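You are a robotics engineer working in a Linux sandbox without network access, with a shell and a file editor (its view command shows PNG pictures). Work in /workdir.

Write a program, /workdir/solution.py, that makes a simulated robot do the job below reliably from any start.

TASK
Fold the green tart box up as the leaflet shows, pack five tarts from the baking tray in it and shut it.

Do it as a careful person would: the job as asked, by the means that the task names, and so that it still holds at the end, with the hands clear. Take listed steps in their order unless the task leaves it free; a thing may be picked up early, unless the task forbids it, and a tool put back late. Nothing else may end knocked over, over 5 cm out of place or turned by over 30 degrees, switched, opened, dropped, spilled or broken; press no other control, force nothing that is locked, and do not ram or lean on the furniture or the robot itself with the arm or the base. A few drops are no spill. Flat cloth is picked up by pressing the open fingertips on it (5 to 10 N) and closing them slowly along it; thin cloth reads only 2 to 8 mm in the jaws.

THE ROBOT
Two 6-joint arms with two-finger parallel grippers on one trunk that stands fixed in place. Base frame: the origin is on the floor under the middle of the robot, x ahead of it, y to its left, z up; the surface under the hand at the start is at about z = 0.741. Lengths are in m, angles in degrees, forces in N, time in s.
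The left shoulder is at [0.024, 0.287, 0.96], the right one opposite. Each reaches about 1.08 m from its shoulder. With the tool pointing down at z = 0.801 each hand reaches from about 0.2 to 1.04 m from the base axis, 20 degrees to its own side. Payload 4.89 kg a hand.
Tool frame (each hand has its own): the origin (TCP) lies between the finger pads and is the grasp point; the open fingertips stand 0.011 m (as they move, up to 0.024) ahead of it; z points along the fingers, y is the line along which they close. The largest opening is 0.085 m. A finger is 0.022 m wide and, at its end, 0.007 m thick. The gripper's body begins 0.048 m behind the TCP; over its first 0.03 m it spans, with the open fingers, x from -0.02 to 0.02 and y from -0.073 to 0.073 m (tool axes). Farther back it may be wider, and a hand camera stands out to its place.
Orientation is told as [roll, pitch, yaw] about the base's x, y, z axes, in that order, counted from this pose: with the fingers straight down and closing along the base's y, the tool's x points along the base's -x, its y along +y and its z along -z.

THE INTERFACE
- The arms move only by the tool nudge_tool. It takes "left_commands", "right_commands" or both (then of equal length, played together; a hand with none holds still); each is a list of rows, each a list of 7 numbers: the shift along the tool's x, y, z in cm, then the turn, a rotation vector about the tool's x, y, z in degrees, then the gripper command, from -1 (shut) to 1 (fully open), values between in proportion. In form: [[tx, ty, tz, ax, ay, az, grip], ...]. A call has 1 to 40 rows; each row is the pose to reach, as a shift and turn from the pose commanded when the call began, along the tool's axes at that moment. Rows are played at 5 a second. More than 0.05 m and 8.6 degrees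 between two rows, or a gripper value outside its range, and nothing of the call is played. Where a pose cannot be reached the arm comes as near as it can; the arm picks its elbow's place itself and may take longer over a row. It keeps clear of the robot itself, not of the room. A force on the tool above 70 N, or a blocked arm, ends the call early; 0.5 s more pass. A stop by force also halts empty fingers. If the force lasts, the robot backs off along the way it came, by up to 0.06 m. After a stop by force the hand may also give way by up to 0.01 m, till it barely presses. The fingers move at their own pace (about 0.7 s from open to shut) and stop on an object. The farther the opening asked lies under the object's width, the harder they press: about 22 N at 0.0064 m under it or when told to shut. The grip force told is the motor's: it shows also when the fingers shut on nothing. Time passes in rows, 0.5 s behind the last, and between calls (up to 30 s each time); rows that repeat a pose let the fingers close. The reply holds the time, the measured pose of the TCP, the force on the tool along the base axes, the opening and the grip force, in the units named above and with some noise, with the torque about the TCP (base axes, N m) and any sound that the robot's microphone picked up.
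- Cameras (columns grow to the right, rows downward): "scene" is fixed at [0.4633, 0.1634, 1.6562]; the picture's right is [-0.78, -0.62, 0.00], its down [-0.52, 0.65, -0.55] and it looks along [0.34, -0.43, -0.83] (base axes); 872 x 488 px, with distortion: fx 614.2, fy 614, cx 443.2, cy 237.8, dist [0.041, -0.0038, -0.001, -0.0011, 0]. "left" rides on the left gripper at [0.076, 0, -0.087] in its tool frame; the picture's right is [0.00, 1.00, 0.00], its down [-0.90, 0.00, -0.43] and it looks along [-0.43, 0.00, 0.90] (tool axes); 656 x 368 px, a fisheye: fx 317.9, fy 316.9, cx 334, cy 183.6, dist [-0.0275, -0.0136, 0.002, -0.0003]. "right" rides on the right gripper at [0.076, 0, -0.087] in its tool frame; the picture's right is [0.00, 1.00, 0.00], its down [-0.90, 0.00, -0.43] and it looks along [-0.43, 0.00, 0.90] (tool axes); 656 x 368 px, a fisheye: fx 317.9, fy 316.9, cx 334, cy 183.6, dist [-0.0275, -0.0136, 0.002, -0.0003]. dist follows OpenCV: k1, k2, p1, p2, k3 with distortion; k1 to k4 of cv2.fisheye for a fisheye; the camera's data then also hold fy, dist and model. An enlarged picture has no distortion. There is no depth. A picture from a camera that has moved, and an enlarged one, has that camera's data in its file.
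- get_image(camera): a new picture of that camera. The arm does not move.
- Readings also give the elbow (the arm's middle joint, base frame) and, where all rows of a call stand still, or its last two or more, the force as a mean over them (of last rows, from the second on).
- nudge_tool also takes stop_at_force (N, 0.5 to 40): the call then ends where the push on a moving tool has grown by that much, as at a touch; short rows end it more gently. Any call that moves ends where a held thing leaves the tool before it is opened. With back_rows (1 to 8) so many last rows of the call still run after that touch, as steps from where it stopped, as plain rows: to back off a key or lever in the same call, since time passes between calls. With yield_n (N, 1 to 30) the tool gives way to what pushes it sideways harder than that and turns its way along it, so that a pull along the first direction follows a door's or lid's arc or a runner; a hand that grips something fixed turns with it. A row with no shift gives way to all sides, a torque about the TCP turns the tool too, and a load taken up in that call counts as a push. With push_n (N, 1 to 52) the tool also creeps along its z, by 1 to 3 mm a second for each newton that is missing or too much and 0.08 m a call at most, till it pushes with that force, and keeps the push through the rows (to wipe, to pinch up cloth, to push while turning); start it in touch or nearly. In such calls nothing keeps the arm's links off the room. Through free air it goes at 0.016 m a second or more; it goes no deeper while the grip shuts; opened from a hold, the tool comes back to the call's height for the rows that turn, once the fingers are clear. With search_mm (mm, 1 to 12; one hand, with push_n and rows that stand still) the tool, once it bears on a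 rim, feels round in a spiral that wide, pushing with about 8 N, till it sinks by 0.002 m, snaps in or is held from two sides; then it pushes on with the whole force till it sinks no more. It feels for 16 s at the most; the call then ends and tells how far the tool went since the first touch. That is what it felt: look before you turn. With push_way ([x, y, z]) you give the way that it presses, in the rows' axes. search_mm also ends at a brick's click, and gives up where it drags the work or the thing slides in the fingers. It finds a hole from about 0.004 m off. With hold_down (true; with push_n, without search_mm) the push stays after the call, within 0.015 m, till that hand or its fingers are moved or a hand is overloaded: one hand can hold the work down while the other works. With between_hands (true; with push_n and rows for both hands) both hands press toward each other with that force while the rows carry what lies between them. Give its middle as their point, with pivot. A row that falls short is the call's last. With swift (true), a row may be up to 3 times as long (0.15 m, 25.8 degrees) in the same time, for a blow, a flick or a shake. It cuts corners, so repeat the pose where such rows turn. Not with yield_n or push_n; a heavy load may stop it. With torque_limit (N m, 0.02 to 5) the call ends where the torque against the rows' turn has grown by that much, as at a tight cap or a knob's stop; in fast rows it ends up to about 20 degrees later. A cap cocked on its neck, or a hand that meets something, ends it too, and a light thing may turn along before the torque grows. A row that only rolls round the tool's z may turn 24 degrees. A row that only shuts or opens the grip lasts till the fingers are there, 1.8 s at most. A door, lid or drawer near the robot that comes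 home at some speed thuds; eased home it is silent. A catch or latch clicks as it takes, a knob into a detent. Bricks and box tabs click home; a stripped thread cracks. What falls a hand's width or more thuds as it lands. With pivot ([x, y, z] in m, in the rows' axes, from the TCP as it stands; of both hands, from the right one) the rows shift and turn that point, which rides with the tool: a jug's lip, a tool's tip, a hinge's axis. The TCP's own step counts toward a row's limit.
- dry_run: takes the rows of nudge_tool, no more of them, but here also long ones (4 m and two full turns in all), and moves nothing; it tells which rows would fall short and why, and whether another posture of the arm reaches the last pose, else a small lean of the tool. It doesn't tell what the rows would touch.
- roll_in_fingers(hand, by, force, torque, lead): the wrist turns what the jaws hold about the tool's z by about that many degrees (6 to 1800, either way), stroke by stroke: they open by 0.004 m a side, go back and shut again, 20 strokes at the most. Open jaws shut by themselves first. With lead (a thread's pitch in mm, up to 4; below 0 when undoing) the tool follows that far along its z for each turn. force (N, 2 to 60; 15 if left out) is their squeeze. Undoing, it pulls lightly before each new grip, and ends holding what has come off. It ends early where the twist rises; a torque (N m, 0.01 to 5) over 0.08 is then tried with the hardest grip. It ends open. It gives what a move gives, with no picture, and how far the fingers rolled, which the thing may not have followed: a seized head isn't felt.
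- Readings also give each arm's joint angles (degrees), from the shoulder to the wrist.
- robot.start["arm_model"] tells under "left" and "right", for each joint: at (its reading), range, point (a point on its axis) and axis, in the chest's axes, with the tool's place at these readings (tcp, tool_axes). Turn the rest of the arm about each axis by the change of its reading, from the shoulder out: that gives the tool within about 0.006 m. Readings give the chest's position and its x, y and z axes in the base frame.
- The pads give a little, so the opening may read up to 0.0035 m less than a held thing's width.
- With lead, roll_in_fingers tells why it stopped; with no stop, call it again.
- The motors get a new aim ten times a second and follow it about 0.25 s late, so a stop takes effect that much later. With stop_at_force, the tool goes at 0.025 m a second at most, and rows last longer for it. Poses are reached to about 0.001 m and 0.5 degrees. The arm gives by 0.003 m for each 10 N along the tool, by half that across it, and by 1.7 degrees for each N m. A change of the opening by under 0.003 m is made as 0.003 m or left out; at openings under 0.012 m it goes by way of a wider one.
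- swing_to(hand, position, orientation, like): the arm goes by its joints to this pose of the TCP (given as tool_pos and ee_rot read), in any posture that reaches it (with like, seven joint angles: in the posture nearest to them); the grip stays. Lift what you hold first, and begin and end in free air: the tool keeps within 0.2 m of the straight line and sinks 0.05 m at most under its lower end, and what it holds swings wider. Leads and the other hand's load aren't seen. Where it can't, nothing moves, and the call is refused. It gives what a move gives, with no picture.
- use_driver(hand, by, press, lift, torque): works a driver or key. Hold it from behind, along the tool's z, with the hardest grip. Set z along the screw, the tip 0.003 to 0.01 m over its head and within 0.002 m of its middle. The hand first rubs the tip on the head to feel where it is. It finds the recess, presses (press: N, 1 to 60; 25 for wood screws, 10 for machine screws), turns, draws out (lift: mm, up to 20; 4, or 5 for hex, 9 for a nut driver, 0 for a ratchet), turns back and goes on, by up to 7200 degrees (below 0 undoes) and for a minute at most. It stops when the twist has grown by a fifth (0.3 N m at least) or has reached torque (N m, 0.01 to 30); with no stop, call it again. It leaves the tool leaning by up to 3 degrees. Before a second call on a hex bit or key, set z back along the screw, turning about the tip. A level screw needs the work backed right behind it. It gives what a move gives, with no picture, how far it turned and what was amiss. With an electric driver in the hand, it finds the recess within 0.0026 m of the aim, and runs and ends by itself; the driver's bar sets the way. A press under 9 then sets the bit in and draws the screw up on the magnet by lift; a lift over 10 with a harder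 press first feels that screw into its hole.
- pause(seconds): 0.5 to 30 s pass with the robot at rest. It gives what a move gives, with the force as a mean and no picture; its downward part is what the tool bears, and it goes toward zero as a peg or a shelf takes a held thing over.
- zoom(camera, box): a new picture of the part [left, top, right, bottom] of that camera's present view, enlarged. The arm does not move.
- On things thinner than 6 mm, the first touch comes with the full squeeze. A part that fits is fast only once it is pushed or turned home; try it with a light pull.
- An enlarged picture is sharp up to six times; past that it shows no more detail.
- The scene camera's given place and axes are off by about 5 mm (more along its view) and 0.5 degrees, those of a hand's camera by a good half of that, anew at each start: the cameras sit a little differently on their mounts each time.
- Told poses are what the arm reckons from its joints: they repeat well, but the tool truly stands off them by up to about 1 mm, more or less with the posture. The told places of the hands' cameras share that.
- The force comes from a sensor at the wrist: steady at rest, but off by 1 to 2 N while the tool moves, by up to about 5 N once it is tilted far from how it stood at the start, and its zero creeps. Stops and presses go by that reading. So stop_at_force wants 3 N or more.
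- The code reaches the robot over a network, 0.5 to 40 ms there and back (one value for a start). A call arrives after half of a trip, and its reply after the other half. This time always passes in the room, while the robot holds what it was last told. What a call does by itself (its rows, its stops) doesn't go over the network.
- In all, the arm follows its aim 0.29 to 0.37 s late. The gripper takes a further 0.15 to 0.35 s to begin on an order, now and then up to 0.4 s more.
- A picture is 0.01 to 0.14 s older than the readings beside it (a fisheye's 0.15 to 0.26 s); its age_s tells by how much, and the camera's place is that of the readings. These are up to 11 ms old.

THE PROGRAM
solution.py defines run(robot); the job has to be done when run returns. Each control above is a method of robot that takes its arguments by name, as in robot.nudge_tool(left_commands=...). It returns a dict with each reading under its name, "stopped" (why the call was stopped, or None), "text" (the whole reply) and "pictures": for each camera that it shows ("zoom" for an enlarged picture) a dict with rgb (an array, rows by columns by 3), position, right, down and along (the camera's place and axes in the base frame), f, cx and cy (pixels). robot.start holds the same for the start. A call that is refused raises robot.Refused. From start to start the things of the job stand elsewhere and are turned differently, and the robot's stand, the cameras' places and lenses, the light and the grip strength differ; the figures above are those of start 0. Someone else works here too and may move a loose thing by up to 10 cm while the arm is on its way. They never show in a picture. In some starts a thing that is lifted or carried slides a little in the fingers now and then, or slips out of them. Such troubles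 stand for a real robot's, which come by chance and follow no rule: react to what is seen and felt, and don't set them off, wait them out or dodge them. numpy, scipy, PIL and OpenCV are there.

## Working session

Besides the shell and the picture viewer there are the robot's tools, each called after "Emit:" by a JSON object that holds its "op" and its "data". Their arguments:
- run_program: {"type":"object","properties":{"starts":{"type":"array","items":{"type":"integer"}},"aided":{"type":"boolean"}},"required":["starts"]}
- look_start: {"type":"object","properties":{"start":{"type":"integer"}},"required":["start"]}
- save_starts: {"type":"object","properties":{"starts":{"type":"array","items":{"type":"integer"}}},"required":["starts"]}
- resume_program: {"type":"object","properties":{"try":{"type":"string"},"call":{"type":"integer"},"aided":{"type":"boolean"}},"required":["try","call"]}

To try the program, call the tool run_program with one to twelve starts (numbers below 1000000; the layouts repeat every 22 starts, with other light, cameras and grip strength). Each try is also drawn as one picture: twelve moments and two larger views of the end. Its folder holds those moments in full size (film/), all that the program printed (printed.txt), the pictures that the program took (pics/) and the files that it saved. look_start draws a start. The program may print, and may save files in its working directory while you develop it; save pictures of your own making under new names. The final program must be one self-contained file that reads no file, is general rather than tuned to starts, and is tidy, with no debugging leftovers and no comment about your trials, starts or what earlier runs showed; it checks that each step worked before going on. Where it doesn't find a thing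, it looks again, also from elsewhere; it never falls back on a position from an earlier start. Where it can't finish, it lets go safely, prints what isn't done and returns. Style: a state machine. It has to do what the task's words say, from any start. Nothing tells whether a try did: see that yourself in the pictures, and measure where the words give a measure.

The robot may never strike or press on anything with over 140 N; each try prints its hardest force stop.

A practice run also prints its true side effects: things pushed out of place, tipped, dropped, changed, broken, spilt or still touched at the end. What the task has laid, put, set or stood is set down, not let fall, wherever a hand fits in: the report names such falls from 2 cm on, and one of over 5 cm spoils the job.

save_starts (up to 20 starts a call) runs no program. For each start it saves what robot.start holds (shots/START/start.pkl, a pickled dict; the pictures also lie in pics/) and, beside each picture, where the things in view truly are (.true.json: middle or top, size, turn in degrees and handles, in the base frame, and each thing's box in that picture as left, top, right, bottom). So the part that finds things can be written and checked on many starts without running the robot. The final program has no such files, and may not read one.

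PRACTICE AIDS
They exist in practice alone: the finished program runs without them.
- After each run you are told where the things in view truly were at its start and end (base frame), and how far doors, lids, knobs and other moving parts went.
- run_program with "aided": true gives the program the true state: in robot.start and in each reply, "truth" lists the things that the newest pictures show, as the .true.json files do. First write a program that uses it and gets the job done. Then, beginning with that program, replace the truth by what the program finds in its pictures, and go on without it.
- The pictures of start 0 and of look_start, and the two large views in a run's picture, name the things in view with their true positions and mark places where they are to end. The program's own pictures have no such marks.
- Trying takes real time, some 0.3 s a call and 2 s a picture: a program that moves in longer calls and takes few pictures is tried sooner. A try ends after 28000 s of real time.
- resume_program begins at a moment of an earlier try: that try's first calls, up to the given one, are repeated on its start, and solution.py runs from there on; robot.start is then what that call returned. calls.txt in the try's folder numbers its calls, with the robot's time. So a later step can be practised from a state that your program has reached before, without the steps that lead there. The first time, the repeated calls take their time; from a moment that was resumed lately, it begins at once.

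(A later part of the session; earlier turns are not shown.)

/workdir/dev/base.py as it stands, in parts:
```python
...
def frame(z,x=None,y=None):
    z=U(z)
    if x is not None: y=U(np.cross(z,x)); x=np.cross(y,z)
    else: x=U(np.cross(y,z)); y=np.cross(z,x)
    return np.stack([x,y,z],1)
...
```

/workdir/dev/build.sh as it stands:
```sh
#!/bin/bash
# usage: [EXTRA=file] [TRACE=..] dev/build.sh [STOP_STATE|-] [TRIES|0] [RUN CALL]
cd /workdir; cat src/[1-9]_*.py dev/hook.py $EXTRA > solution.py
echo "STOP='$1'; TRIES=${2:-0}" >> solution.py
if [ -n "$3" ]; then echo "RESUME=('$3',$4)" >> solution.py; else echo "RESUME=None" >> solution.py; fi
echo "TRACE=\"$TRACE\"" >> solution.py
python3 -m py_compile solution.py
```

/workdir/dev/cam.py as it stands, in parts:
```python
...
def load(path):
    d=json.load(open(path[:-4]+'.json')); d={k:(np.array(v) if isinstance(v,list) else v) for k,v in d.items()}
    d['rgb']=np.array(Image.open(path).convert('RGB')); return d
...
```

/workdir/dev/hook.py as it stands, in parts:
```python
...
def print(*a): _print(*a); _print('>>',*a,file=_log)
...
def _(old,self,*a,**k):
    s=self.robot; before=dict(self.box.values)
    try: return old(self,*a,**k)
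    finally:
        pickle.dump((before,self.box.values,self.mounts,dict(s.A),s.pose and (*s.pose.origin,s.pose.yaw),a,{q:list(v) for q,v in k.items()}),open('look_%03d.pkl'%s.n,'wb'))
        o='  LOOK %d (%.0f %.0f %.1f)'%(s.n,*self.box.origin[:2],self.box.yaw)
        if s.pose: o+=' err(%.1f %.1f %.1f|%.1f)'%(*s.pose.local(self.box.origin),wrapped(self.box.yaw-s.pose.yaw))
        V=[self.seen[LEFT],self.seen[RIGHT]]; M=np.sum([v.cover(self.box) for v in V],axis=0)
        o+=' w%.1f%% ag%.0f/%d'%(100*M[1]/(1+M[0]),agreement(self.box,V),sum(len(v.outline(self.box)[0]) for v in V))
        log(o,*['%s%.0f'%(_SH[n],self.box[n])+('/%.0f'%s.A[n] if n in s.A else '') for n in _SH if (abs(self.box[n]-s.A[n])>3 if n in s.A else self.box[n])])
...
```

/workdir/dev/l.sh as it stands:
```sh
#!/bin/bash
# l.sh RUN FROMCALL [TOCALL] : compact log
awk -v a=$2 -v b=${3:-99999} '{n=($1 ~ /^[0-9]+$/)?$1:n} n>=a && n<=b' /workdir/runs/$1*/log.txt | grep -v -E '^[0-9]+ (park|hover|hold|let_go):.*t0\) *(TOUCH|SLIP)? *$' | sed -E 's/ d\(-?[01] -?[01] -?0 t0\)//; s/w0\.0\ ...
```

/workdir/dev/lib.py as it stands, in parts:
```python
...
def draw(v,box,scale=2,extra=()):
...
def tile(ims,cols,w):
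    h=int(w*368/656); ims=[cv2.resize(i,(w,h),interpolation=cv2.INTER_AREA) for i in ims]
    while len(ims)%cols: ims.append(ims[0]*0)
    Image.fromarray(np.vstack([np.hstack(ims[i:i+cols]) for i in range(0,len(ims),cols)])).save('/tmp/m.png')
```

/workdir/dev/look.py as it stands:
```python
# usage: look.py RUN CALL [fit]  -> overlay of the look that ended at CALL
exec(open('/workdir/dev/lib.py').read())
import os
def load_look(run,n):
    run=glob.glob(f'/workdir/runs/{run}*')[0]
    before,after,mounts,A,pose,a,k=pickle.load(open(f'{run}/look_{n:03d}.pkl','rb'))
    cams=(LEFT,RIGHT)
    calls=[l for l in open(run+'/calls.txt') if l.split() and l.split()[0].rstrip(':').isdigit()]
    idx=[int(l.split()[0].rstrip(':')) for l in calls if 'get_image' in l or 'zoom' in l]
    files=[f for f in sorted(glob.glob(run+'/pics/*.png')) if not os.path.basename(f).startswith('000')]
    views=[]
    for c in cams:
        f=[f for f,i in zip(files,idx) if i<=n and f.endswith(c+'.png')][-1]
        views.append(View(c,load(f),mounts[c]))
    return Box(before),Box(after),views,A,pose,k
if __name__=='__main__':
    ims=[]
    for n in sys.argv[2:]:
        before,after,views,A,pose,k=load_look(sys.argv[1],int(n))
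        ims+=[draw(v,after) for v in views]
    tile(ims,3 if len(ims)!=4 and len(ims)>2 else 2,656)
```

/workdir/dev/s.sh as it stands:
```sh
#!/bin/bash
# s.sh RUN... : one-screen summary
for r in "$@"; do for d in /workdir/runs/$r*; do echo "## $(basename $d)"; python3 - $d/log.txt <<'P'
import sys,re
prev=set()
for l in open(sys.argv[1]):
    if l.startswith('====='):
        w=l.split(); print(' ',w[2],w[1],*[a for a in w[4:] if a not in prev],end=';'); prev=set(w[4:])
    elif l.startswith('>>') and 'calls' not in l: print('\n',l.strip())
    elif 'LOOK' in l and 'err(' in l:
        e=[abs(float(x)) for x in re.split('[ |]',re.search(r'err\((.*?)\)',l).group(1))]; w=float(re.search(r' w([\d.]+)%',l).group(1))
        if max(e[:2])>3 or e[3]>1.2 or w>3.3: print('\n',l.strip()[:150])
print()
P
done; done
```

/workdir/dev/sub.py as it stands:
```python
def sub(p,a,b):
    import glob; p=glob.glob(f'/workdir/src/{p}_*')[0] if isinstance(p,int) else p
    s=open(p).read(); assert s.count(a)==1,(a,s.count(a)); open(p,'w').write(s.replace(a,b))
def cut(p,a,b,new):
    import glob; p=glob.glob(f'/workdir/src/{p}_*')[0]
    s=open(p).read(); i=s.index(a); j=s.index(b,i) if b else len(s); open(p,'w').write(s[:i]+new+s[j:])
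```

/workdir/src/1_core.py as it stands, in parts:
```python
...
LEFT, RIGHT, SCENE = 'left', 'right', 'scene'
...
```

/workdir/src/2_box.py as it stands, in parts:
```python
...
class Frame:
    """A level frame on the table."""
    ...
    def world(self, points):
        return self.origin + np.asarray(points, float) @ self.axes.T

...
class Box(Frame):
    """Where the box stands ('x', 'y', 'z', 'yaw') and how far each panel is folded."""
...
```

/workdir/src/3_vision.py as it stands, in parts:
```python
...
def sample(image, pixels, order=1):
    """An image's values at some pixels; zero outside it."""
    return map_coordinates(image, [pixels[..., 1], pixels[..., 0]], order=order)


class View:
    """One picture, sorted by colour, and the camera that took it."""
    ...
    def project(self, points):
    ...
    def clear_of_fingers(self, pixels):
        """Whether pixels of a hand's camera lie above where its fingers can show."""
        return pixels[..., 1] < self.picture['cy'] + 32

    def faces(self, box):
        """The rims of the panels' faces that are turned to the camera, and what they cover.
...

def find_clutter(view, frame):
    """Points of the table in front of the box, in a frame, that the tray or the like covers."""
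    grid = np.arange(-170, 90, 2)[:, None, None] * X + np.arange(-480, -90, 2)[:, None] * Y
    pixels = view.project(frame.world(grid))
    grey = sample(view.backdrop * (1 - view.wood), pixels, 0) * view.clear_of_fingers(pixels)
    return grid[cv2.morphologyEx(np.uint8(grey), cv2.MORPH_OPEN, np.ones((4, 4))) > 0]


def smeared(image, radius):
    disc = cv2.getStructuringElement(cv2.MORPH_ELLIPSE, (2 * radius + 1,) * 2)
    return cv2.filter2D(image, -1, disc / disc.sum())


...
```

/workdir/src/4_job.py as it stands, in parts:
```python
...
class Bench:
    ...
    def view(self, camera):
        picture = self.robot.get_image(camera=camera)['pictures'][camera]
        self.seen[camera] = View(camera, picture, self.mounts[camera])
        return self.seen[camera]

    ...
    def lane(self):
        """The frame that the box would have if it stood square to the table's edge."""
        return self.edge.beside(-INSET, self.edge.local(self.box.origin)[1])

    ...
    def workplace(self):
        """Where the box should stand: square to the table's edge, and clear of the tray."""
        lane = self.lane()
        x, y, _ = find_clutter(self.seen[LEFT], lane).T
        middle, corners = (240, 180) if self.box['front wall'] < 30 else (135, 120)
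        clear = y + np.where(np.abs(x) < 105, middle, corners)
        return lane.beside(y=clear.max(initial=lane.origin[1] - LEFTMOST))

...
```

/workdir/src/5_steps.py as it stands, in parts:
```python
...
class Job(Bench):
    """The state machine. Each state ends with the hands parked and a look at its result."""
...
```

```bash
cd /workdir && sed -i 's/s.pose.yaw),a,{q/s.pose.yaw),[list(v) for v in a],{q/' dev/hook.py && cat > dev/clut.py <<'E'
exec(open('/workdir/dev/lib.py').read())
def load_state(run,n):
    d,box,edge,pics,aim,tare,reply,clicks=pickle.load(open(glob.glob(f'/workdir/runs/{run}/state_{int(n):03d}.pkl')[0],'rb'))
    j=Job.__new__(Job); j.__dict__.update(d); j.box=Box(box); j.edge=Frame(*edge); j.seen={c:View(c,p,j.mounts[c]) for c,p in pics.items()}; return j
if __name__=='__main__':
    ims=[]
    for a in sys.argv[1:]:
        j=load_state(*a.split('/')); lane=j.lane(); v=j.seen[LEFT]; C=find_clutter(v,lane); im=draw(v,j.box)
        for p in v.project(lane.world(C)): cv2.circle(im,(int(2*p[0]),int(2*p[1])),1,(255,0,255),-1)
        print(a,j.box.origin,j.workplace().origin,j.edge.yaw); ims.append(im)
    tile(ims,2,656)
E
python3 dev/clut.py 063_start2/18 063_start2/78 063_start0/18 063_start0/79
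```

```text
063_start2/18 [ 694.57 -360.09  732.09] [ 645.93 -336.87  732.09] 174.0
063_start2/78 [ 650.91 -336.85  732.09] [ 630.52 -483.52  732.09] 174.0
063_start0/18 [ 732.58 -328.05  740.79] [ 699.02 -327.22  740.79] 182.0
063_start0/79 [ 698.83 -329.45  740.79] [ 699.03 -327.44  740.79] 182.0
```

View /tmp/m.png

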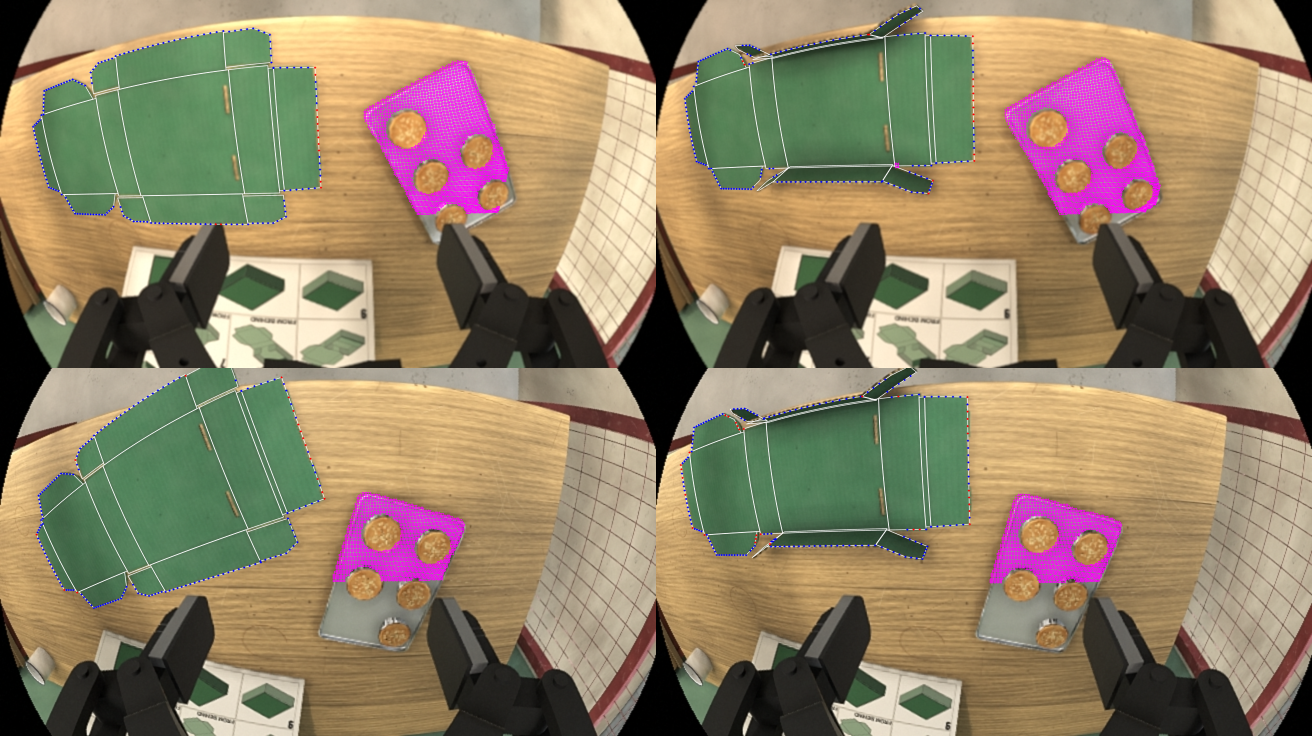

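```bash
cd /workdir && python3 - <<'E'
exec(open('dev/sub.py').read())
cut(3,'def find_clutter','def smeared','''def find_clutter(view, frame, box):
    """Points of the table in front of the box, in a frame, that the tray or the like covers."""
    grid = np.arange(-200, 90, 2)[:, None, None] * X + np.arange(-480, -90, 2)[:, None] * Y
    pixels = view.project(frame.world(grid))
    beside_box = 1 - cv2.dilate(view.faces(box)[1], np.ones((9, 9)))
    grey = sample(view.backdrop * (1 - view.wood) * beside_box, pixels, 0)
    grey = cv2.morphologyEx(np.uint8(grey * view.clear_of_fingers(pixels)),
                            cv2.MORPH_OPEN, np.ones((4, 4)))
    _, patches, stats, _ = cv2.connectedComponentsWithStats(grey)
    return grid[(grey > 0) & (stats[patches, cv2.CC_STAT_AREA] > 120)]


''')
sub(4,'find_clutter(self.seen[LEFT], lane)','find_clutter(self.seen[LEFT], lane, self.box)')
sub('dev/clut.py','find_clutter(v,lane)','find_clutter(v,lane,j.box)')
E
python3 dev/clut.py 063_start2/18 063_start2/78 063_start0/18 063_start0/79; dev/build.sh - 2; dev/l.sh 063_start8 1 98 | grep -v LOOK | cut -c1-120 | head -70
```

```text
063_start2/18 [ 694.57 -360.09  732.09] [ 645.93 -336.87  732.09] 174.0
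063_start2/78 [ 650.91 -336.85  732.09] [ 645.99 -336.33  732.09] 174.0
063_start0/18 [ 732.58 -328.05  740.79] [ 699.02 -327.22  740.79] 182.0
063_start0/79 [ 698.83 -329.45  740.79] [ 699.03 -327.44  740.79] 182.0
4 survey:824
7 survey:824
11 survey:832
13 survey:834
14 survey:835 TOUCH
15 survey:838
===== raise_sides 18 t=27
22 drag:706 R(-0.1 116.1 14.9)w84.8/0.1 F(0 0 -0)
23 drag:707 R(-0.6 116.0 3.7)w85.3/0.4 F(0 0 1) TOUCH
24 drag:713 R(12.7 119.8 2.7)w86.4/3.6 F(-5 3 13) d(72 25 8 t0)
25 drag:714 R(14.4 119.6 24.0)w84.8/0.1 F(0 0 -1) d(74 24 8 t0) SLIP
26 drag:714 R(10.8 120.7 31.8)w84.8/0.1 F(0 0 -1) d(74 24 8 t0)
33 drag:706 R(-0.7 116.0 14.4)w84.8/0.0 F(0 0 1)
34 drag:707 R(-0.8 116.5 3.8)w85.3/0.1 F(1 0 2) TOUCH
35 drag:713 R(2.0 116.6 3.0)w86.4/4.5 F(-2 4 12) d(16 5 3 t0)
36 drag:714 R(3.3 116.1 26.1)w84.8/0.1 F(1 0 0) d(18 4 3 t0) SLIP
37 drag:714 R(0.8 117.6 32.3)w84.8/0.1 F(0 0 0) d(18 4 3 t0)
44 bear_down:673 L(-29.7 -41.8 18.0)w50.0/0.0 F(0 -1 0) d(0 2 0 t0)
45 bear_down:674 L(-30.1 -41.9 8.8)w50.0/0.1 F(0 0 1) d(0 2 0 t0) TOUCH
46 bear_down:677 L(-30.9 -41.8 8.5)w51.7/9.3 F(4 -2 28) d(0 2 0 t0)
49 raise_side:871 R(160.2 -9.6 -18.1) F(-3 1 1)
50 raise_side:872 R(101.9 -11.3 37.2) F(6 0 0) NS88
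51 raise_side:875 R(55.4 -11.4 18.1) F(12 1 7) NS156 NF-61 NB-61
52 raise_side:876 R(121.3 -11.1 106.7) F(2 -1 -1) NS90 NF-32 NB-32
53 raise_sides:851 L(-28.3 -40.6 53.8)w49.1/0.0 F(0 0 -0) SLIP
54 raise_sides:851 L(-30.0 -42.0 78.1)w49.1/0.2 F(0 -1 -0)
61 bear_down:673 L(30.6 -41.3 18.0)w50.0/0.1 F(0 0 -0) d(0 2 0 t0) NS87
62 bear_down:674 L(29.7 -41.3 9.0)w50.0/0.2 F(0 0 1) NS85 TOUCH
63 bear_down:677 L(29.1 -41.2 8.5)w51.7/8.2 F(3 -1 28)
66 pry_up:891 R(-148.8 -11.5 6.7) F(-1 0 -0)
67 pry_up:892 R(-149.2 -11.5 0.2) F(1 0 2) TOUCH
68 pry_up:894 R(-148.7 -11.4 0.5) F(0 1 1)
69 pry_up:895 R(-144.1 -11.7 0.7) F(-1 0 0) TOUCH
70 pry_up:903 R(-130.7 -11.8 32.4) F(-12 -2 4) d(0 2 0 t0) FS40
71 pry_up:906 R(-155.9 -12.7 2.1) F(0 0 0) d(0 2 0 t0) FS17
72 raise_side:872 R(-101.2 -12.2 38.0) F(-3 0 1) d(0 2 0 t0) FS90
73 raise_side:875 R(-55.2 -12.0 20.3) F(-8 1 10) d(0 2 0 t0) FS154 FF-54 FB-54
74 raise_side:876 R(-121.1 -11.7 106.4) F(1 0 0) d(0 2 0 t0) FS89 FF-26 FB-26
75 raise_sides:851 L(30.1 -41.0 51.3)w49.1/0.0 F(-1 -1 -0) d(0 2 0 t0) SLIP
76 raise_sides:851 L(29.4 -40.5 78.1)w49.1/0.1 F(0 0 -0) d(1 2 0 t0)
===== fold_back_ears 79 t=152 NB-32 NS85 NF-32 FB-26 FS89 FF-26
83 bear_down:673 L(0.5 -61.1 18.1)w50.4/0.1 F(0 0 -0) d(0 2 0 t0)
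84 bear_down:674 L(0.3 -60.8 9.0)w50.4/0.4 F(0 0 1) d(0 2 0 t0) TOUCH
85 bear_down:677 L(-2.1 -60.4 8.3)w51.7/3.2 F(2 -1 18)
88 fold_ear:940 R(-129.4 97.3 25.3) F(-1 0 -0)
89 fold_ear:941 R(-55.9 57.9 26.1) F(1 0 0) FB150 FS82
90 fold_ear:942 R(-57.8 117.5 106.0) F(0 0 0) FB80
91 fold_ear:940 R(130.0 97.3 22.3) F(0 0 0)
92 fold_ear:941 R(56.0 58.2 28.3) F(0 0 1) NB151 NS83
93 fold_ear:942 R(58.0 117.9 107.8) F(1 0 0) NB81
94 fold_ears:929 L(-0.1 -59.8 53.9)w49.6/0.0 F(0 0 -0) SLIP
95 fold_ears:929 L(-1.9 -60.2 77.9)w49.6/0.0 F(0 0 -0)
```

Emit:
{"op": "run_program", "data": {"starts": [0,2,14,16], "aided": true}}

```text
start 0: the program ran to its end; ended at 831 s after 390 calls; force stops 0; side effects: none; picture: runs/064_start0/film.png
truly, at the start (base frame, m): green tart box middle [0.733, -0.329, 0.742], turned -160.0 degrees; tart middle [0.866, 0.014, 0.756], turned -3.0 degrees; green tart box inside top [0.733, -0.331, 0.744], turned -160.0 degrees; tart middle [0.939, -0.002, 0.756], turned 97.0 degrees; tart middle [0.85, -0.056, 0.756], turned 47.0 degrees; tart middle [0.793, 0.031, 0.756], turned -103.0 degrees; tart middle [0.777, -0.04, 0.756], turned -53.0 degrees; green tart box right side middle [0.627, -0.368, 0.742], turned to 0.0 degrees (shut 90.0, open 0.0); green tart box right front ear middle [0.587, -0.257, 0.742], turned to -0.0 degrees (shut 90.0, open 0.0); green tart box front wall middle [0.692, -0.219, 0.742], turned to -0.0 degrees (shut 90.0, open 0.0); green tart box wall top middle [0.682, -0.192, 0.742], turned to -0.0 degrees (shut 90.0, open 0.0); green tart box right back ear middle [0.668, -0.477, 0.742], turned to 0.0 degrees (shut 90.0, open 0.0); green tart box inner wall middle [0.673, -0.165,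 0.742], turned to 0.0 degrees (shut 90.0, open 0.0); green tart box back wall middle [0.773, -0.439, 0.742], turned to -0.0 degrees (shut 90.0, open 0.0); green tart box left side middle [0.838, -0.291, 0.742], turned to 0.0 degrees (shut 90.0, open 0.0); green tart box left front ear middle [0.798, -0.18, 0.742], turned to -0.0 degrees (shut 90.0, open 0.0)
truly, at the end (base frame, m): green tart box middle [0.693, -0.224, 0.742], turned -178.0 degrees; tart middle [0.729, -0.27, 0.755], turned -82.0 degrees; green tart box inside top [0.693, -0.226, 0.744], turned -178.0 degrees; tart middle [0.66, -0.273, 0.755], turned 15.0 degrees; tart middle [0.693, -0.227, 0.755], turned -137.0 degrees; tart middle [0.725, -0.181, 0.755], turned -39.0 degrees; tart middle [0.656, -0.184, 0.755], turned 61.0 degrees; green tart box wall top middle [0.689, -0.136, 0.794], turned to 84.5 degrees (shut 90.0, open 0.0); green tart box front wall middle [0.689, -0.133, 0.768], turned to 89.5 degrees (shut 90.0, open 0.0); green tart box inner wall middle [0.689, -0.14, 0.769], turned to 94.7 degrees (shut 90.0, open 0.0); green tart box lid flap middle [0.704, -0.483, 0.907], turned to 54.8 degrees (shut 90.0, open 0.0); green tart box left side middle [0.78, -0.221, 0.768], turned to 88.9 degrees (shut 90.0, open 0.0); green tart box right side middle [0.606, -0.228, 0.768], turned to 89.2 degrees (shut 90.0, open 0.0); baking tray middle [0.858, -0.021, 0.746], turned -103.0 degrees; green tart box lid middle [0.702, -0.423, 0.827], turned to 14.9 degrees (shut 90.0, open 0.0); green tart box right lid wing middle [0.621, -0.416, 0.843], turned to 95.7 degrees (shut 90.0, open 0.0)
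truly, parts that move: green tart box right side turns from 90 (shut) to 0 (open) degrees: 0 at the start, 0 to 154.9 on the way, 89.2 at the end; green tart box right front ear turns from 90 (shut) to 0 (open) degrees: -0 at the start, -59.2 to 150.9 on the way, 89.6 at the end; green tart box front wall turns from 90 (shut) to 0 (open) degrees: -0 at the start, -0 to 90.5 on the way, 89.5 at the end; green tart box wall top turns from 90 (shut) to 0 (open) degrees: -0 at the start, -0.3 to 98 on the way, 84.5 at the end; green tart box right back ear turns from 90 (shut) to 0 (open) degrees: 0 at the start, -59.1 to 151.9 on the way, 83.4 at the end; green tart box inner wall turns from 90 (shut) to 0 (open) degrees: 0 at the start, 0 to 105.1 on the way, 94.7 at the end; green tart box back wall turns from 90 (shut) to 0 (open) degrees: -0 at the start, -0.1 to 90.5 on the way, 28.6 at the end; green tart box left side turns from 90 (shut) to 0 (open) degrees: 0 at the start, 0 to 152.1 on the way, 88.9 at the end
fold_wings: the far wing stands at 60 degrees
shut_lid: the box is not seen
shut_lid: the box is not seen
Not done: shut lid
calls 390 real 1007 NS89 NF90 FW90 WT84 NB83 IW95 BW29 FS89 FF90 NW96 LID15 FB83 FWG94 FL55

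start 2: the program ran to its end; ended at 438 s after 212 calls; force stops 2, the hardest at 70 N; side effects: none; picture: runs/064_start2/film.png
truly, at the start (base frame, m): green tart box middle [0.695, -0.361, 0.733], turned 176.0 degrees; tart middle [0.752, 0.046, 0.747], turned -95.0 degrees; green tart box inside top [0.694, -0.363, 0.735], turned 176.0 degrees; tart middle [0.715, -0.051, 0.747], turned -45.0 degrees; tart middle [0.82, 0.078, 0.747], turned 165.0 degrees; tart middle [0.85, 0.013, 0.747], turned 115.0 degrees; tart middle [0.782, -0.019, 0.747], turned -145.0 degrees; green tart box right side middle [0.583, -0.353, 0.733], turned to 0.0 degrees (shut 90.0, open 0.0); green tart box right front ear middle [0.591, -0.236, 0.733], turned to -0.0 degrees (shut 90.0, open 0.0); green tart box front wall middle [0.703, -0.244, 0.733], turned to -0.0 degrees (shut 90.0, open 0.0); green tart box wall top middle [0.705, -0.215, 0.733], turned to -0.0 degrees (shut 90.0, open 0.0); green tart box right back ear middle [0.574, -0.47, 0.733], turned to 0.0 degrees (shut 90.0, open 0.0); green tart box inner wall middle [0.707, -0.187, 0.733], turned to 0.0 degrees (shut 90.0, open 0.0); green tart box back wall middle [0.686, -0.478, 0.733], turned to -0.0 degrees (shut 90.0, open 0.0); green tart box left side middle [0.806, -0.369, 0.733], turned to 0.0 degrees (shut 90.0, open 0.0); green tart box left front ear middle [0.815, -0.252, 0.733], turned to -0.0 degrees (shut 90.0, open 0.0)
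truly, at the end (base frame, m): green tart box middle [0.662, -0.192, 0.734], turned 175.0 degrees; tart middle [0.754, 0.052, 0.747], turned -96.0 degrees; green tart box inside top [0.661, -0.194, 0.735], turned 175.0 degrees; tart middle [0.714, -0.045, 0.747], turned -46.0 degrees; tart middle [0.822, 0.082, 0.747], turned 164.0 degrees; tart middle [0.852, 0.016, 0.747], turned 114.0 degrees; tart middle [0.783, -0.014, 0.747], turned -146.0 degrees; green tart box wall top middle [0.669, -0.104, 0.785], turned to 79.7 degrees (shut 90.0, open 0.0); green tart box right back ear middle [0.596, -0.28, 0.759], turned to 80.6 degrees (shut 90.0, open 0.0); green tart box left back ear middle [0.712, -0.29, 0.759], turned to 79.7 degrees (shut 90.0, open 0.0); green tart box inner wall middle [0.669, -0.108, 0.761], turned to 99.3 degrees (shut 90.0, open 0.0); green tart box back wall middle [0.652, -0.309, 0.734], turned to 0.2 degrees (shut 90.0, open 0.0); green tart box right front ear middle [0.612, -0.1, 0.759], turned to 89.6 degrees (shut 90.0, open 0.0); green tart box front wall middle [0.669, -0.101, 0.759], turned to 89.5 degrees (shut 90.0, open 0.0); green tart box right side middle [0.575, -0.185, 0.759], turned to 90.0 degrees (shut 90.0, open 0.0); green tart box left front ear middle [0.726, -0.109, 0.759], turned to 89.6 degrees (shut 90.0, open 0.0)
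truly, parts that move: green tart box right side turns from 90 (shut) to 0 (open) degrees: 0 at the start, 0 to 153.7 on the way, 90 at the end; green tart box right front ear turns from 90 (shut) to 0 (open) degrees: -0 at the start, -55.1 to 152.5 on the way, 89.6 at the end; green tart box front wall turns from 90 (shut) to 0 (open) degrees: -0 at the start, -0 to 90.5 on the way, 89.5 at the end; green tart box wall top turns from 90 (shut) to 0 (open) degrees: -0 at the start, -0.4 to 97.9 on the way, 79.7 at the end; green tart box right back ear turns from 90 (shut) to 0 (open) degrees: 0 at the start, -55 to 151.5 on the way, 80.6 at the end; green tart box inner wall turns from 90 (shut) to 0 (open) degrees: 0 at the start, 0 to 100.6 on the way, 99.3 at the end; green tart box back wall turns from 90 (shut) to 0 (open) degrees: -0 at the start, -0.6 to 1.7 on the way, 0.2 at the end; green tart box left side turns from 90 (shut) to 0 (open) degrees: 0 at the start, 0 to 153 on the way, 89.9 at the end
roll_front_wall: a move was stopped: stopped in row 6 (right hand): the force on the tool passed its limit at 70 N (the readings are from after the stop); the commanded pose is now the measured one
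roll_front_wall: a move was stopped: stopped in row 19 (right hand): the force on the tool passed its limit at 70 N (the readings are from after the stop); the commanded pose is now the measured one
Not done: roll front wall, raise back wall, fold wings, fold flap, pack tarts, shut lid
calls 212 real 536 NS90 NF90 FW90 WT80 NB81 IW99 FS90 FF90 FB80

start 14: the program ran to its end; ended at 72 s after 47 calls; force stops 0; side effects: none; picture: runs/064_start14/film.png
truly, at the start (base frame, m): green tart box middle [0.829, -0.179, 0.746], turned 137.0 degrees; tart middle [0.873, 0.108, 0.759], turned 90.0 degrees; green tart box inside top [0.828, -0.18, 0.747], turned 137.0 degrees; tart middle [0.798, 0.108, 0.759], turned -170.0 degrees; tart middle [0.797, 0.18, 0.759], turned -120.0 degrees; tart middle [0.723, 0.107, 0.759], turned -70.0 degrees; tart middle [0.872, 0.18, 0.759], turned 140.0 degrees; green tart box right back ear middle [0.668, -0.187, 0.746], turned to 0.0 degrees (shut 90.0, open 0.0); green tart box right lid wing middle [0.596, -0.279, 0.746], turned to 0.0 degrees (shut 90.0, open 0.0); green tart box back wall middle [0.749, -0.264, 0.746], turned to -0.0 degrees (shut 90.0, open 0.0); green tart box right side middle [0.747, -0.102, 0.746], turned to 0.0 degrees (shut 90.0, open 0.0); green tart box lid middle [0.672, -0.346, 0.746], turned to 0.0 degrees (shut 90.0, open 0.0); green tart box lid flap middle [0.599, -0.424, 0.746], turned to 0.0 degrees (shut 90.0, open 0.0); green tart box left back ear middle [0.831, -0.341, 0.746], turned to 0.0 degrees (shut 90.0, open 0.0); green tart box left lid wing middle [0.745, -0.418, 0.746], turned to 0.0 degrees (shut 90.0, open 0.0); green tart box right front ear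 middle [0.828, -0.016, 0.746], turned to -0.0 degrees (shut 90.0, open 0.0)
truly, at the end (base frame, m): green tart box middle [0.662, -0.438, 0.746], turned 175.0 degrees; tart middle [0.873, 0.108, 0.759], turned 90.0 degrees; green tart box inside top [0.662, -0.44, 0.747], turned 175.0 degrees; tart middle [0.798, 0.108, 0.759], turned -170.0 degrees; tart middle [0.797, 0.18, 0.759], turned -120.0 degrees; tart middle [0.723, 0.107, 0.759], turned -70.0 degrees; tart middle [0.872, 0.18, 0.759], turned 140.0 degrees; green tart box back wall middle [0.651, -0.555, 0.746], turned to 0.0 degrees (shut 90.0, open 0.0); green tart box lid middle [0.641, -0.666, 0.746], turned to 0.0 degrees (shut 90.0, open 0.0); green tart box right back ear middle [0.54, -0.544, 0.746], turned to 0.0 degrees (shut 90.0, open 0.0); green tart box left back ear middle [0.763, -0.565, 0.746], turned to 0.0 degrees (shut 90.0, open 0.0); green tart box right lid wing middle [0.539, -0.66, 0.746], turned to 0.1 degrees (shut 90.0, open 0.0); green tart box left lid wing middle [0.742, -0.679, 0.746], turned to 0.1 degrees (shut 90.0, open 0.0); green tart box right side middle [0.55, -0.428, 0.746], turned to 0.0 degrees (shut 90.0, open 0.0); green tart box left side middle [0.774, -0.448, 0.746], turned to 0.0 degrees (shut 90.0, open 0.0); green tart box inner wall middle [0.678, -0.264, 0.746], turned to 0.0 degrees (shut 90.0, open 0.0)
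truly, parts that move: green tart box right back ear turns from 90 (shut) to 0 (open) degrees: 0 at the start, 0 to 0 on the way, 0 at the end; green tart box right lid wing turns from 90 (shut) to 0 (open) degrees: 0 at the start, 0 to 0.1 on the way, 0.1 at the end; green tart box back wall turns from 90 (shut) to 0 (open) degrees: -0 at the start, -0 to -0 on the way, 0 at the end; green tart box right side turns from 90 (shut) to 0 (open) degrees: 0 at the start, 0 to 0 on the way, 0 at the end; green tart box lid turns from 90 (shut) to 0 (open) degrees: 0 at the start, 0 to 0 on the way, 0 at the end; green tart box lid flap turns from 90 (shut) to 0 (open) degrees: 0 at the start, 0 to 0 on the way, 0 at the end; green tart box left back ear turns from 90 (shut) to 0 (open) degrees: 0 at the start, 0 to 0 on the way, 0 at the end; green tart box left lid wing turns from 90 (shut) to 0 (open) degrees: 0 at the start, 0 to 0.1 on the way, 0.1 at the end
raise_sides: the box has moved
SHORT 45 left 63
raise_sides: the left hand fell 63 mm short of its aim
Not done: raise sides, fold back ears, fold front ears, raise front wall, roll front wall, raise back wall, fold wings, fold flap, pack tarts, shut lid
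calls 47 real 79

start 16: the program ran to its end; ended at 81 s after 51 calls; force stops 0; side effects: none; picture: runs/064_start16/film.png
truly, at the start (base frame, m): green tart box middle [0.74, -0.173, 0.744], turned 143.0 degrees; tart middle [0.745, 0.114, 0.757], turned -81.0 degrees; green tart box inside top [0.739, -0.175, 0.745], turned 143.0 degrees; tart middle [0.893, 0.084, 0.757], turned 79.0 degrees; tart middle [0.907, 0.155, 0.757], turned 129.0 degrees; tart middle [0.819, 0.099, 0.757], turned 179.0 degrees; tart middle [0.833, 0.169, 0.757], turned -131.0 degrees; green tart box right back ear middle [0.581, -0.2, 0.744], turned to 0.0 degrees (shut 90.0, open 0.0); green tart box back wall middle [0.67, -0.267, 0.744], turned to -0.0 degrees (shut 90.0, open 0.0); green tart box right side middle [0.65, -0.106, 0.744], turned to 0.0 degrees (shut 90.0, open 0.0); green tart box right lid wing middle [0.52, -0.299, 0.744], turned to 0.0 degrees (shut 90.0, open 0.0); green tart box lid middle [0.604, -0.357, 0.744], turned to -0.0 degrees (shut 90.0, open 0.0); green tart box left back ear middle [0.761, -0.334, 0.744], turned to 0.0 degrees (shut 90.0, open 0.0); green tart box left side middle [0.83, -0.24, 0.744], turned to -0.0 degrees (shut 90.0, open 0.0); green tart box right front ear middle [0.721, -0.012, 0.744], turned to -0.0 degrees (shut 90.0, open 0.0); green tart box front wall middle [0.81, -0.079, 0.744], turned to -0.0 degrees (shut 90.0, open 0.0)
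truly, at the end (base frame, m): green tart box middle [0.656, -0.445, 0.744], turned 172.0 degrees; tart middle [0.745, 0.114, 0.757], turned -81.0 degrees; green tart box inside top [0.655, -0.447, 0.745], turned 172.0 degrees; tart middle [0.893, 0.084, 0.757], turned 79.0 degrees; tart middle [0.907, 0.155, 0.757], turned 129.0 degrees; tart middle [0.819, 0.099, 0.757], turned 179.0 degrees; tart middle [0.833, 0.169, 0.757], turned -131.0 degrees; green tart box back wall middle [0.64, -0.562, 0.744], turned to 0.0 degrees (shut 90.0, open 0.0); green tart box lid middle [0.625, -0.673, 0.744], turned to 0.0 degrees (shut 90.0, open 0.0); green tart box left back ear middle [0.751, -0.576, 0.744], turned to 0.1 degrees (shut 90.0, open 0.0); green tart box right back ear middle [0.529, -0.546, 0.744], turned to 0.1 degrees (shut 90.0, open 0.0); green tart box left lid wing middle [0.726, -0.689, 0.744], turned to 0.1 degrees (shut 90.0, open 0.0); green tart box right lid wing middle [0.524, -0.662, 0.744], turned to 0.1 degrees (shut 90.0, open 0.0); green tart box left side middle [0.767, -0.46, 0.744], turned to 0.0 degrees (shut 90.0, open 0.0); green tart box right side middle [0.544, -0.43, 0.744], turned to 0.0 degrees (shut 90.0, open 0.0); green tart box inner wall middle [0.679, -0.272, 0.744], turned to 0.0 degrees (shut 90.0, open 0.0)
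truly, parts that move: green tart box right back ear turns from 90 (shut) to 0 (open) degrees: 0 at the start, 0 to 0.1 on the way, 0.1 at the end; green tart box back wall turns from 90 (shut) to 0 (open) degrees: -0 at the start, -0 to -0 on the way, 0 at the end; green tart box right side turns from 90 (shut) to 0 (open) degrees: 0 at the start, 0 to 0 on the way, 0 at the end; green tart box right lid wing turns from 90 (shut) to 0 (open) degrees: 0 at the start, 0 to 0.1 on the way, 0.1 at the end; green tart box lid turns from 90 (shut) to 0 (open) degrees: -0 at the start, -0 to -0 on the way, 0 at the end; green tart box left back ear turns from 90 (shut) to 0 (open) degrees: 0 at the start, 0 to 0.1 on the way, 0.1 at the end; green tart box left side turns from 90 (shut) to 0 (open) degrees: -0 at the start, -0 to -0 on the way, 0 at the end; green tart box right front ear turns from 90 (shut) to 0 (open) degrees: -0 at the start, -0 to -0 on the way, -0 at the end
SHORT 46 left 69
raise_sides: the left hand fell 69 mm short of its aim
SHORT 49 left 66
raise_sides: the left hand fell 66 mm short of its aim
Not done: raise sides, fold back ears, fold front ears, raise front wall, roll front wall, raise back wall, fold wings, fold flap, pack tarts, shut lid
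calls 51 real 86
```

```bash
cd /workdir; dev/s.sh 064
```

```text
## 064_start0
  0 survey;  18 raise_sides;  67 fold_back_ears NS84 NF-30 NB-30 FS88 FF-23 FB-22;  86 fold_front_ears NS81 NB81 FS81 FF-22 FB80;  104 raise_front_wall NS78 NF81 FS79 FF85;  129 roll_front_wall NS81 FW44 IW1;  171 raise_back_wall NS90 NF90 FW90 WT85 IW94 FS90 FF90;  203 fold_wings NS89 WT84 NB85 IW95 BW38 FS89 LID7 FB85;
 >> fold_wings: the far wing stands at 60 degrees
  237 fold_wings NB83 BW29 NW96 LID17 FB83 FWG60;
 LOOK 240 (624 -230 196.2) err(-3.3 -1.4 0.4|-0.6) w1.2% ag233/306 FS93/89 WT59/84 IW100/95 NW92/96
  273 fold_flap NB84 BW34 LID13 FB84 FWG94;  285 pack_tarts NB83 BW29 LID15 FB83 FL55;  375 shut_lid;
 LOOK 379 (693 -223 182.4) err(-0.2 -1.0 0.4|-0.0) w3.8% ag182/362 NB80/83 WT38/84 IW100/95 LID18/15 FL49/55

 >> shut_lid: the box is not seen
  384 shut_lid;
 LOOK 388 (693 -223 182.4) err(-0.1 -1.3 0.4|0.0) w4.1% ag186/359 NB80/83 WT38/84 IW100/95 FL50/55

 >> shut_lid: the box is not seen

 >> Not done: shut lid
  390 end;
## 064_start14
  0 survey;  18 raise_sides;
 LOOK 28 (684 -298 167.5) err(28.0 3.7 -0.1|6.5) w2.0% ag105/383

 >> raise_sides: the box has moved
  36 raise_sides;
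 >> SHORT 45 left 63

 >> raise_sides: the left hand fell 63 mm short of its aim

 >> Not done: raise sides, fold back ears, fold front ears, raise front wall, roll front wall, raise back wall, fold wings, fold flap, pack tarts, shut lid
  47 end;
## 064_start16
  0 survey;  18 raise_sides;
 >> SHORT 46 left 69

 >> raise_sides: the left hand fell 69 mm short of its aim

 >> SHORT 49 left 66

 >> raise_sides: the left hand fell 66 mm short of its aim

 >> Not done: raise sides, fold back ears, fold front ears, raise front wall, roll front wall, raise back wall, fold wings, fold flap, pack tarts, shut lid
  51 end;
## 064_start2
  0 survey;  18 raise_sides;  78 fold_back_ears NS85 NF-28 NB-28 FS88 FF-25 FB-25;  97 fold_front_ears NS81 NB81 FS80 FB80;  115 raise_front_wall NS78 NF81 FF84;  140 roll_front_wall NS80 FW45 IW1;
 >> roll_front_wall: a move was stopped: stopped in row 6 (right hand): the force on the tool passed its limit at 70 N (the readings are from after the stop); the commanded pose is now the measured one
  192 roll_front_wall NS89 NF86 FW46 FS89 FF86;
 >> roll_front_wall: a move was stopped: stopped in row 19 (right hand): the force on the tool passed its limit at 70 N (the readings are from after the stop); the commanded pose is now the measured one

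 >> Not done: roll front wall, raise back wall, fold wings, fold flap, pack tarts, shut lid
  212 end NS90 NF90 FW90 WT80 IW99 FS90 FF90;
```

```bash
cd /workdir && dev/l.sh 064_start14 18 | grep -E 'LOOK|drag:71[67]|>>' | cut -c1-130; dev/l.sh 064_start16 18 | grep -E 'LOOK|drag:71[67]|>>'| cut -c1-130; python3 dev/clut.py 064_start14/18 064_start14/36 064_start16/18 064_start16/51; cp /tmp/m.png /tmp/m1.png; python3 dev/look.py 064_start14 28; python3 -c "
from PIL import Image
a=Image.open('/tmp/m1.png');b=Image.open('/tmp/m.png');M=Image.new('RGB',(a.width,a.height+b.height));M.paste(a,(0,0));M.paste(b,(0,a.height));M.save('/tmp/m.png')"
```

```text
  LOOK 21 (830 -178 136.8) err(0.2 -0.9 -0.1|-0.1) w0.0% ag232/293
24 drag:717 R(5.3 136.0 3.3)w86.9/1.9 F(-6 -1 14) d(-1 170 24 t0)
  LOOK 28 (684 -298 167.5) err(28.0 3.7 -0.1|6.5) w2.0% ag105/383
  LOOK 31 (712 -302 160.7) err(0.2 -0.9 -0.1|-0.1) w0.1% ag225/291
>> raise_sides: the box has moved
  LOOK 36 (712 -303 160.8) err(0.1 -0.2 -0.1|-0.2) w0.1% ag361/387
  LOOK 39 (712 -303 160.7) err(-0.1 -0.9 -0.1|-0.1) w0.1% ag222/292
42 drag:717 R(1.3 125.9 2.5)w88.1/3.0 F(-1 -5 12) d(3 143 14 t0)
>> SHORT 45 left 63
>> raise_sides: the left hand fell 63 mm short of its aim
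>> Not done: raise sides, fold back ears, fold front ears, raise front wall, roll front wall, raise back wall, fold wings, fold fl
>> calls 47 real 79
  LOOK 21 (740 -173 143.2) err(0.4 0.2 -0.3|-0.3) w0.1% ag226/288
24 drag:717 R(-7.4 133.5 2.3)w88.0/2.3 F(3 -3 14) d(-36 131 18 t0)
  LOOK 28 (690 -299 160.5) err(0.6 -0.1 -0.3|-0.5) w0.1% ag354/377
  LOOK 31 (690 -300 160.5) err(0.6 0.3 -0.3|-0.3) w0.1% ag217/287
34 drag:717 R(-1.4 122.6 2.7)w88.0/2.4 F(2 -3 10) d(1 73 10 t0)
  LOOK 38 (664 -368 170.8) err(0.8 -0.3 -0.3|-0.2) w0.1% ag350/367
  LOOK 41 (664 -368 170.7) err(0.5 0.2 -0.3|0.1) w0.1% ag201/273
44 drag:717 R(2.0 122.5 2.5)w87.6/1.6 F(1 -6 10) d(-4 76 2 t0)
>> SHORT 46 left 69
>> raise_sides: the left hand fell 69 mm short of its aim
>> SHORT 49 left 66
>> raise_sides: the left hand fell 66 mm short of its aim
>> Not done: raise sides, fold back ears, fold front ears, raise front wall, roll front wall, raise back wall, fold wings, fold fl
>> calls 51 real 86
064_start14/18 [ 829.24 -178.6   744.39] [ 670.59 -313.29  744.39] 175.0
064_start14/36 [ 711.98 -303.13  744.39] [ 658.89 -447.05  744.39] 175.0
064_start16/18 [ 740.16 -173.16  742.19] [ 667.3  -313.32  742.19] 173.0
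064_start16/51 [ 650.42 -450.8   742.19] [ 650.66 -448.81  742.19] 173.0
```

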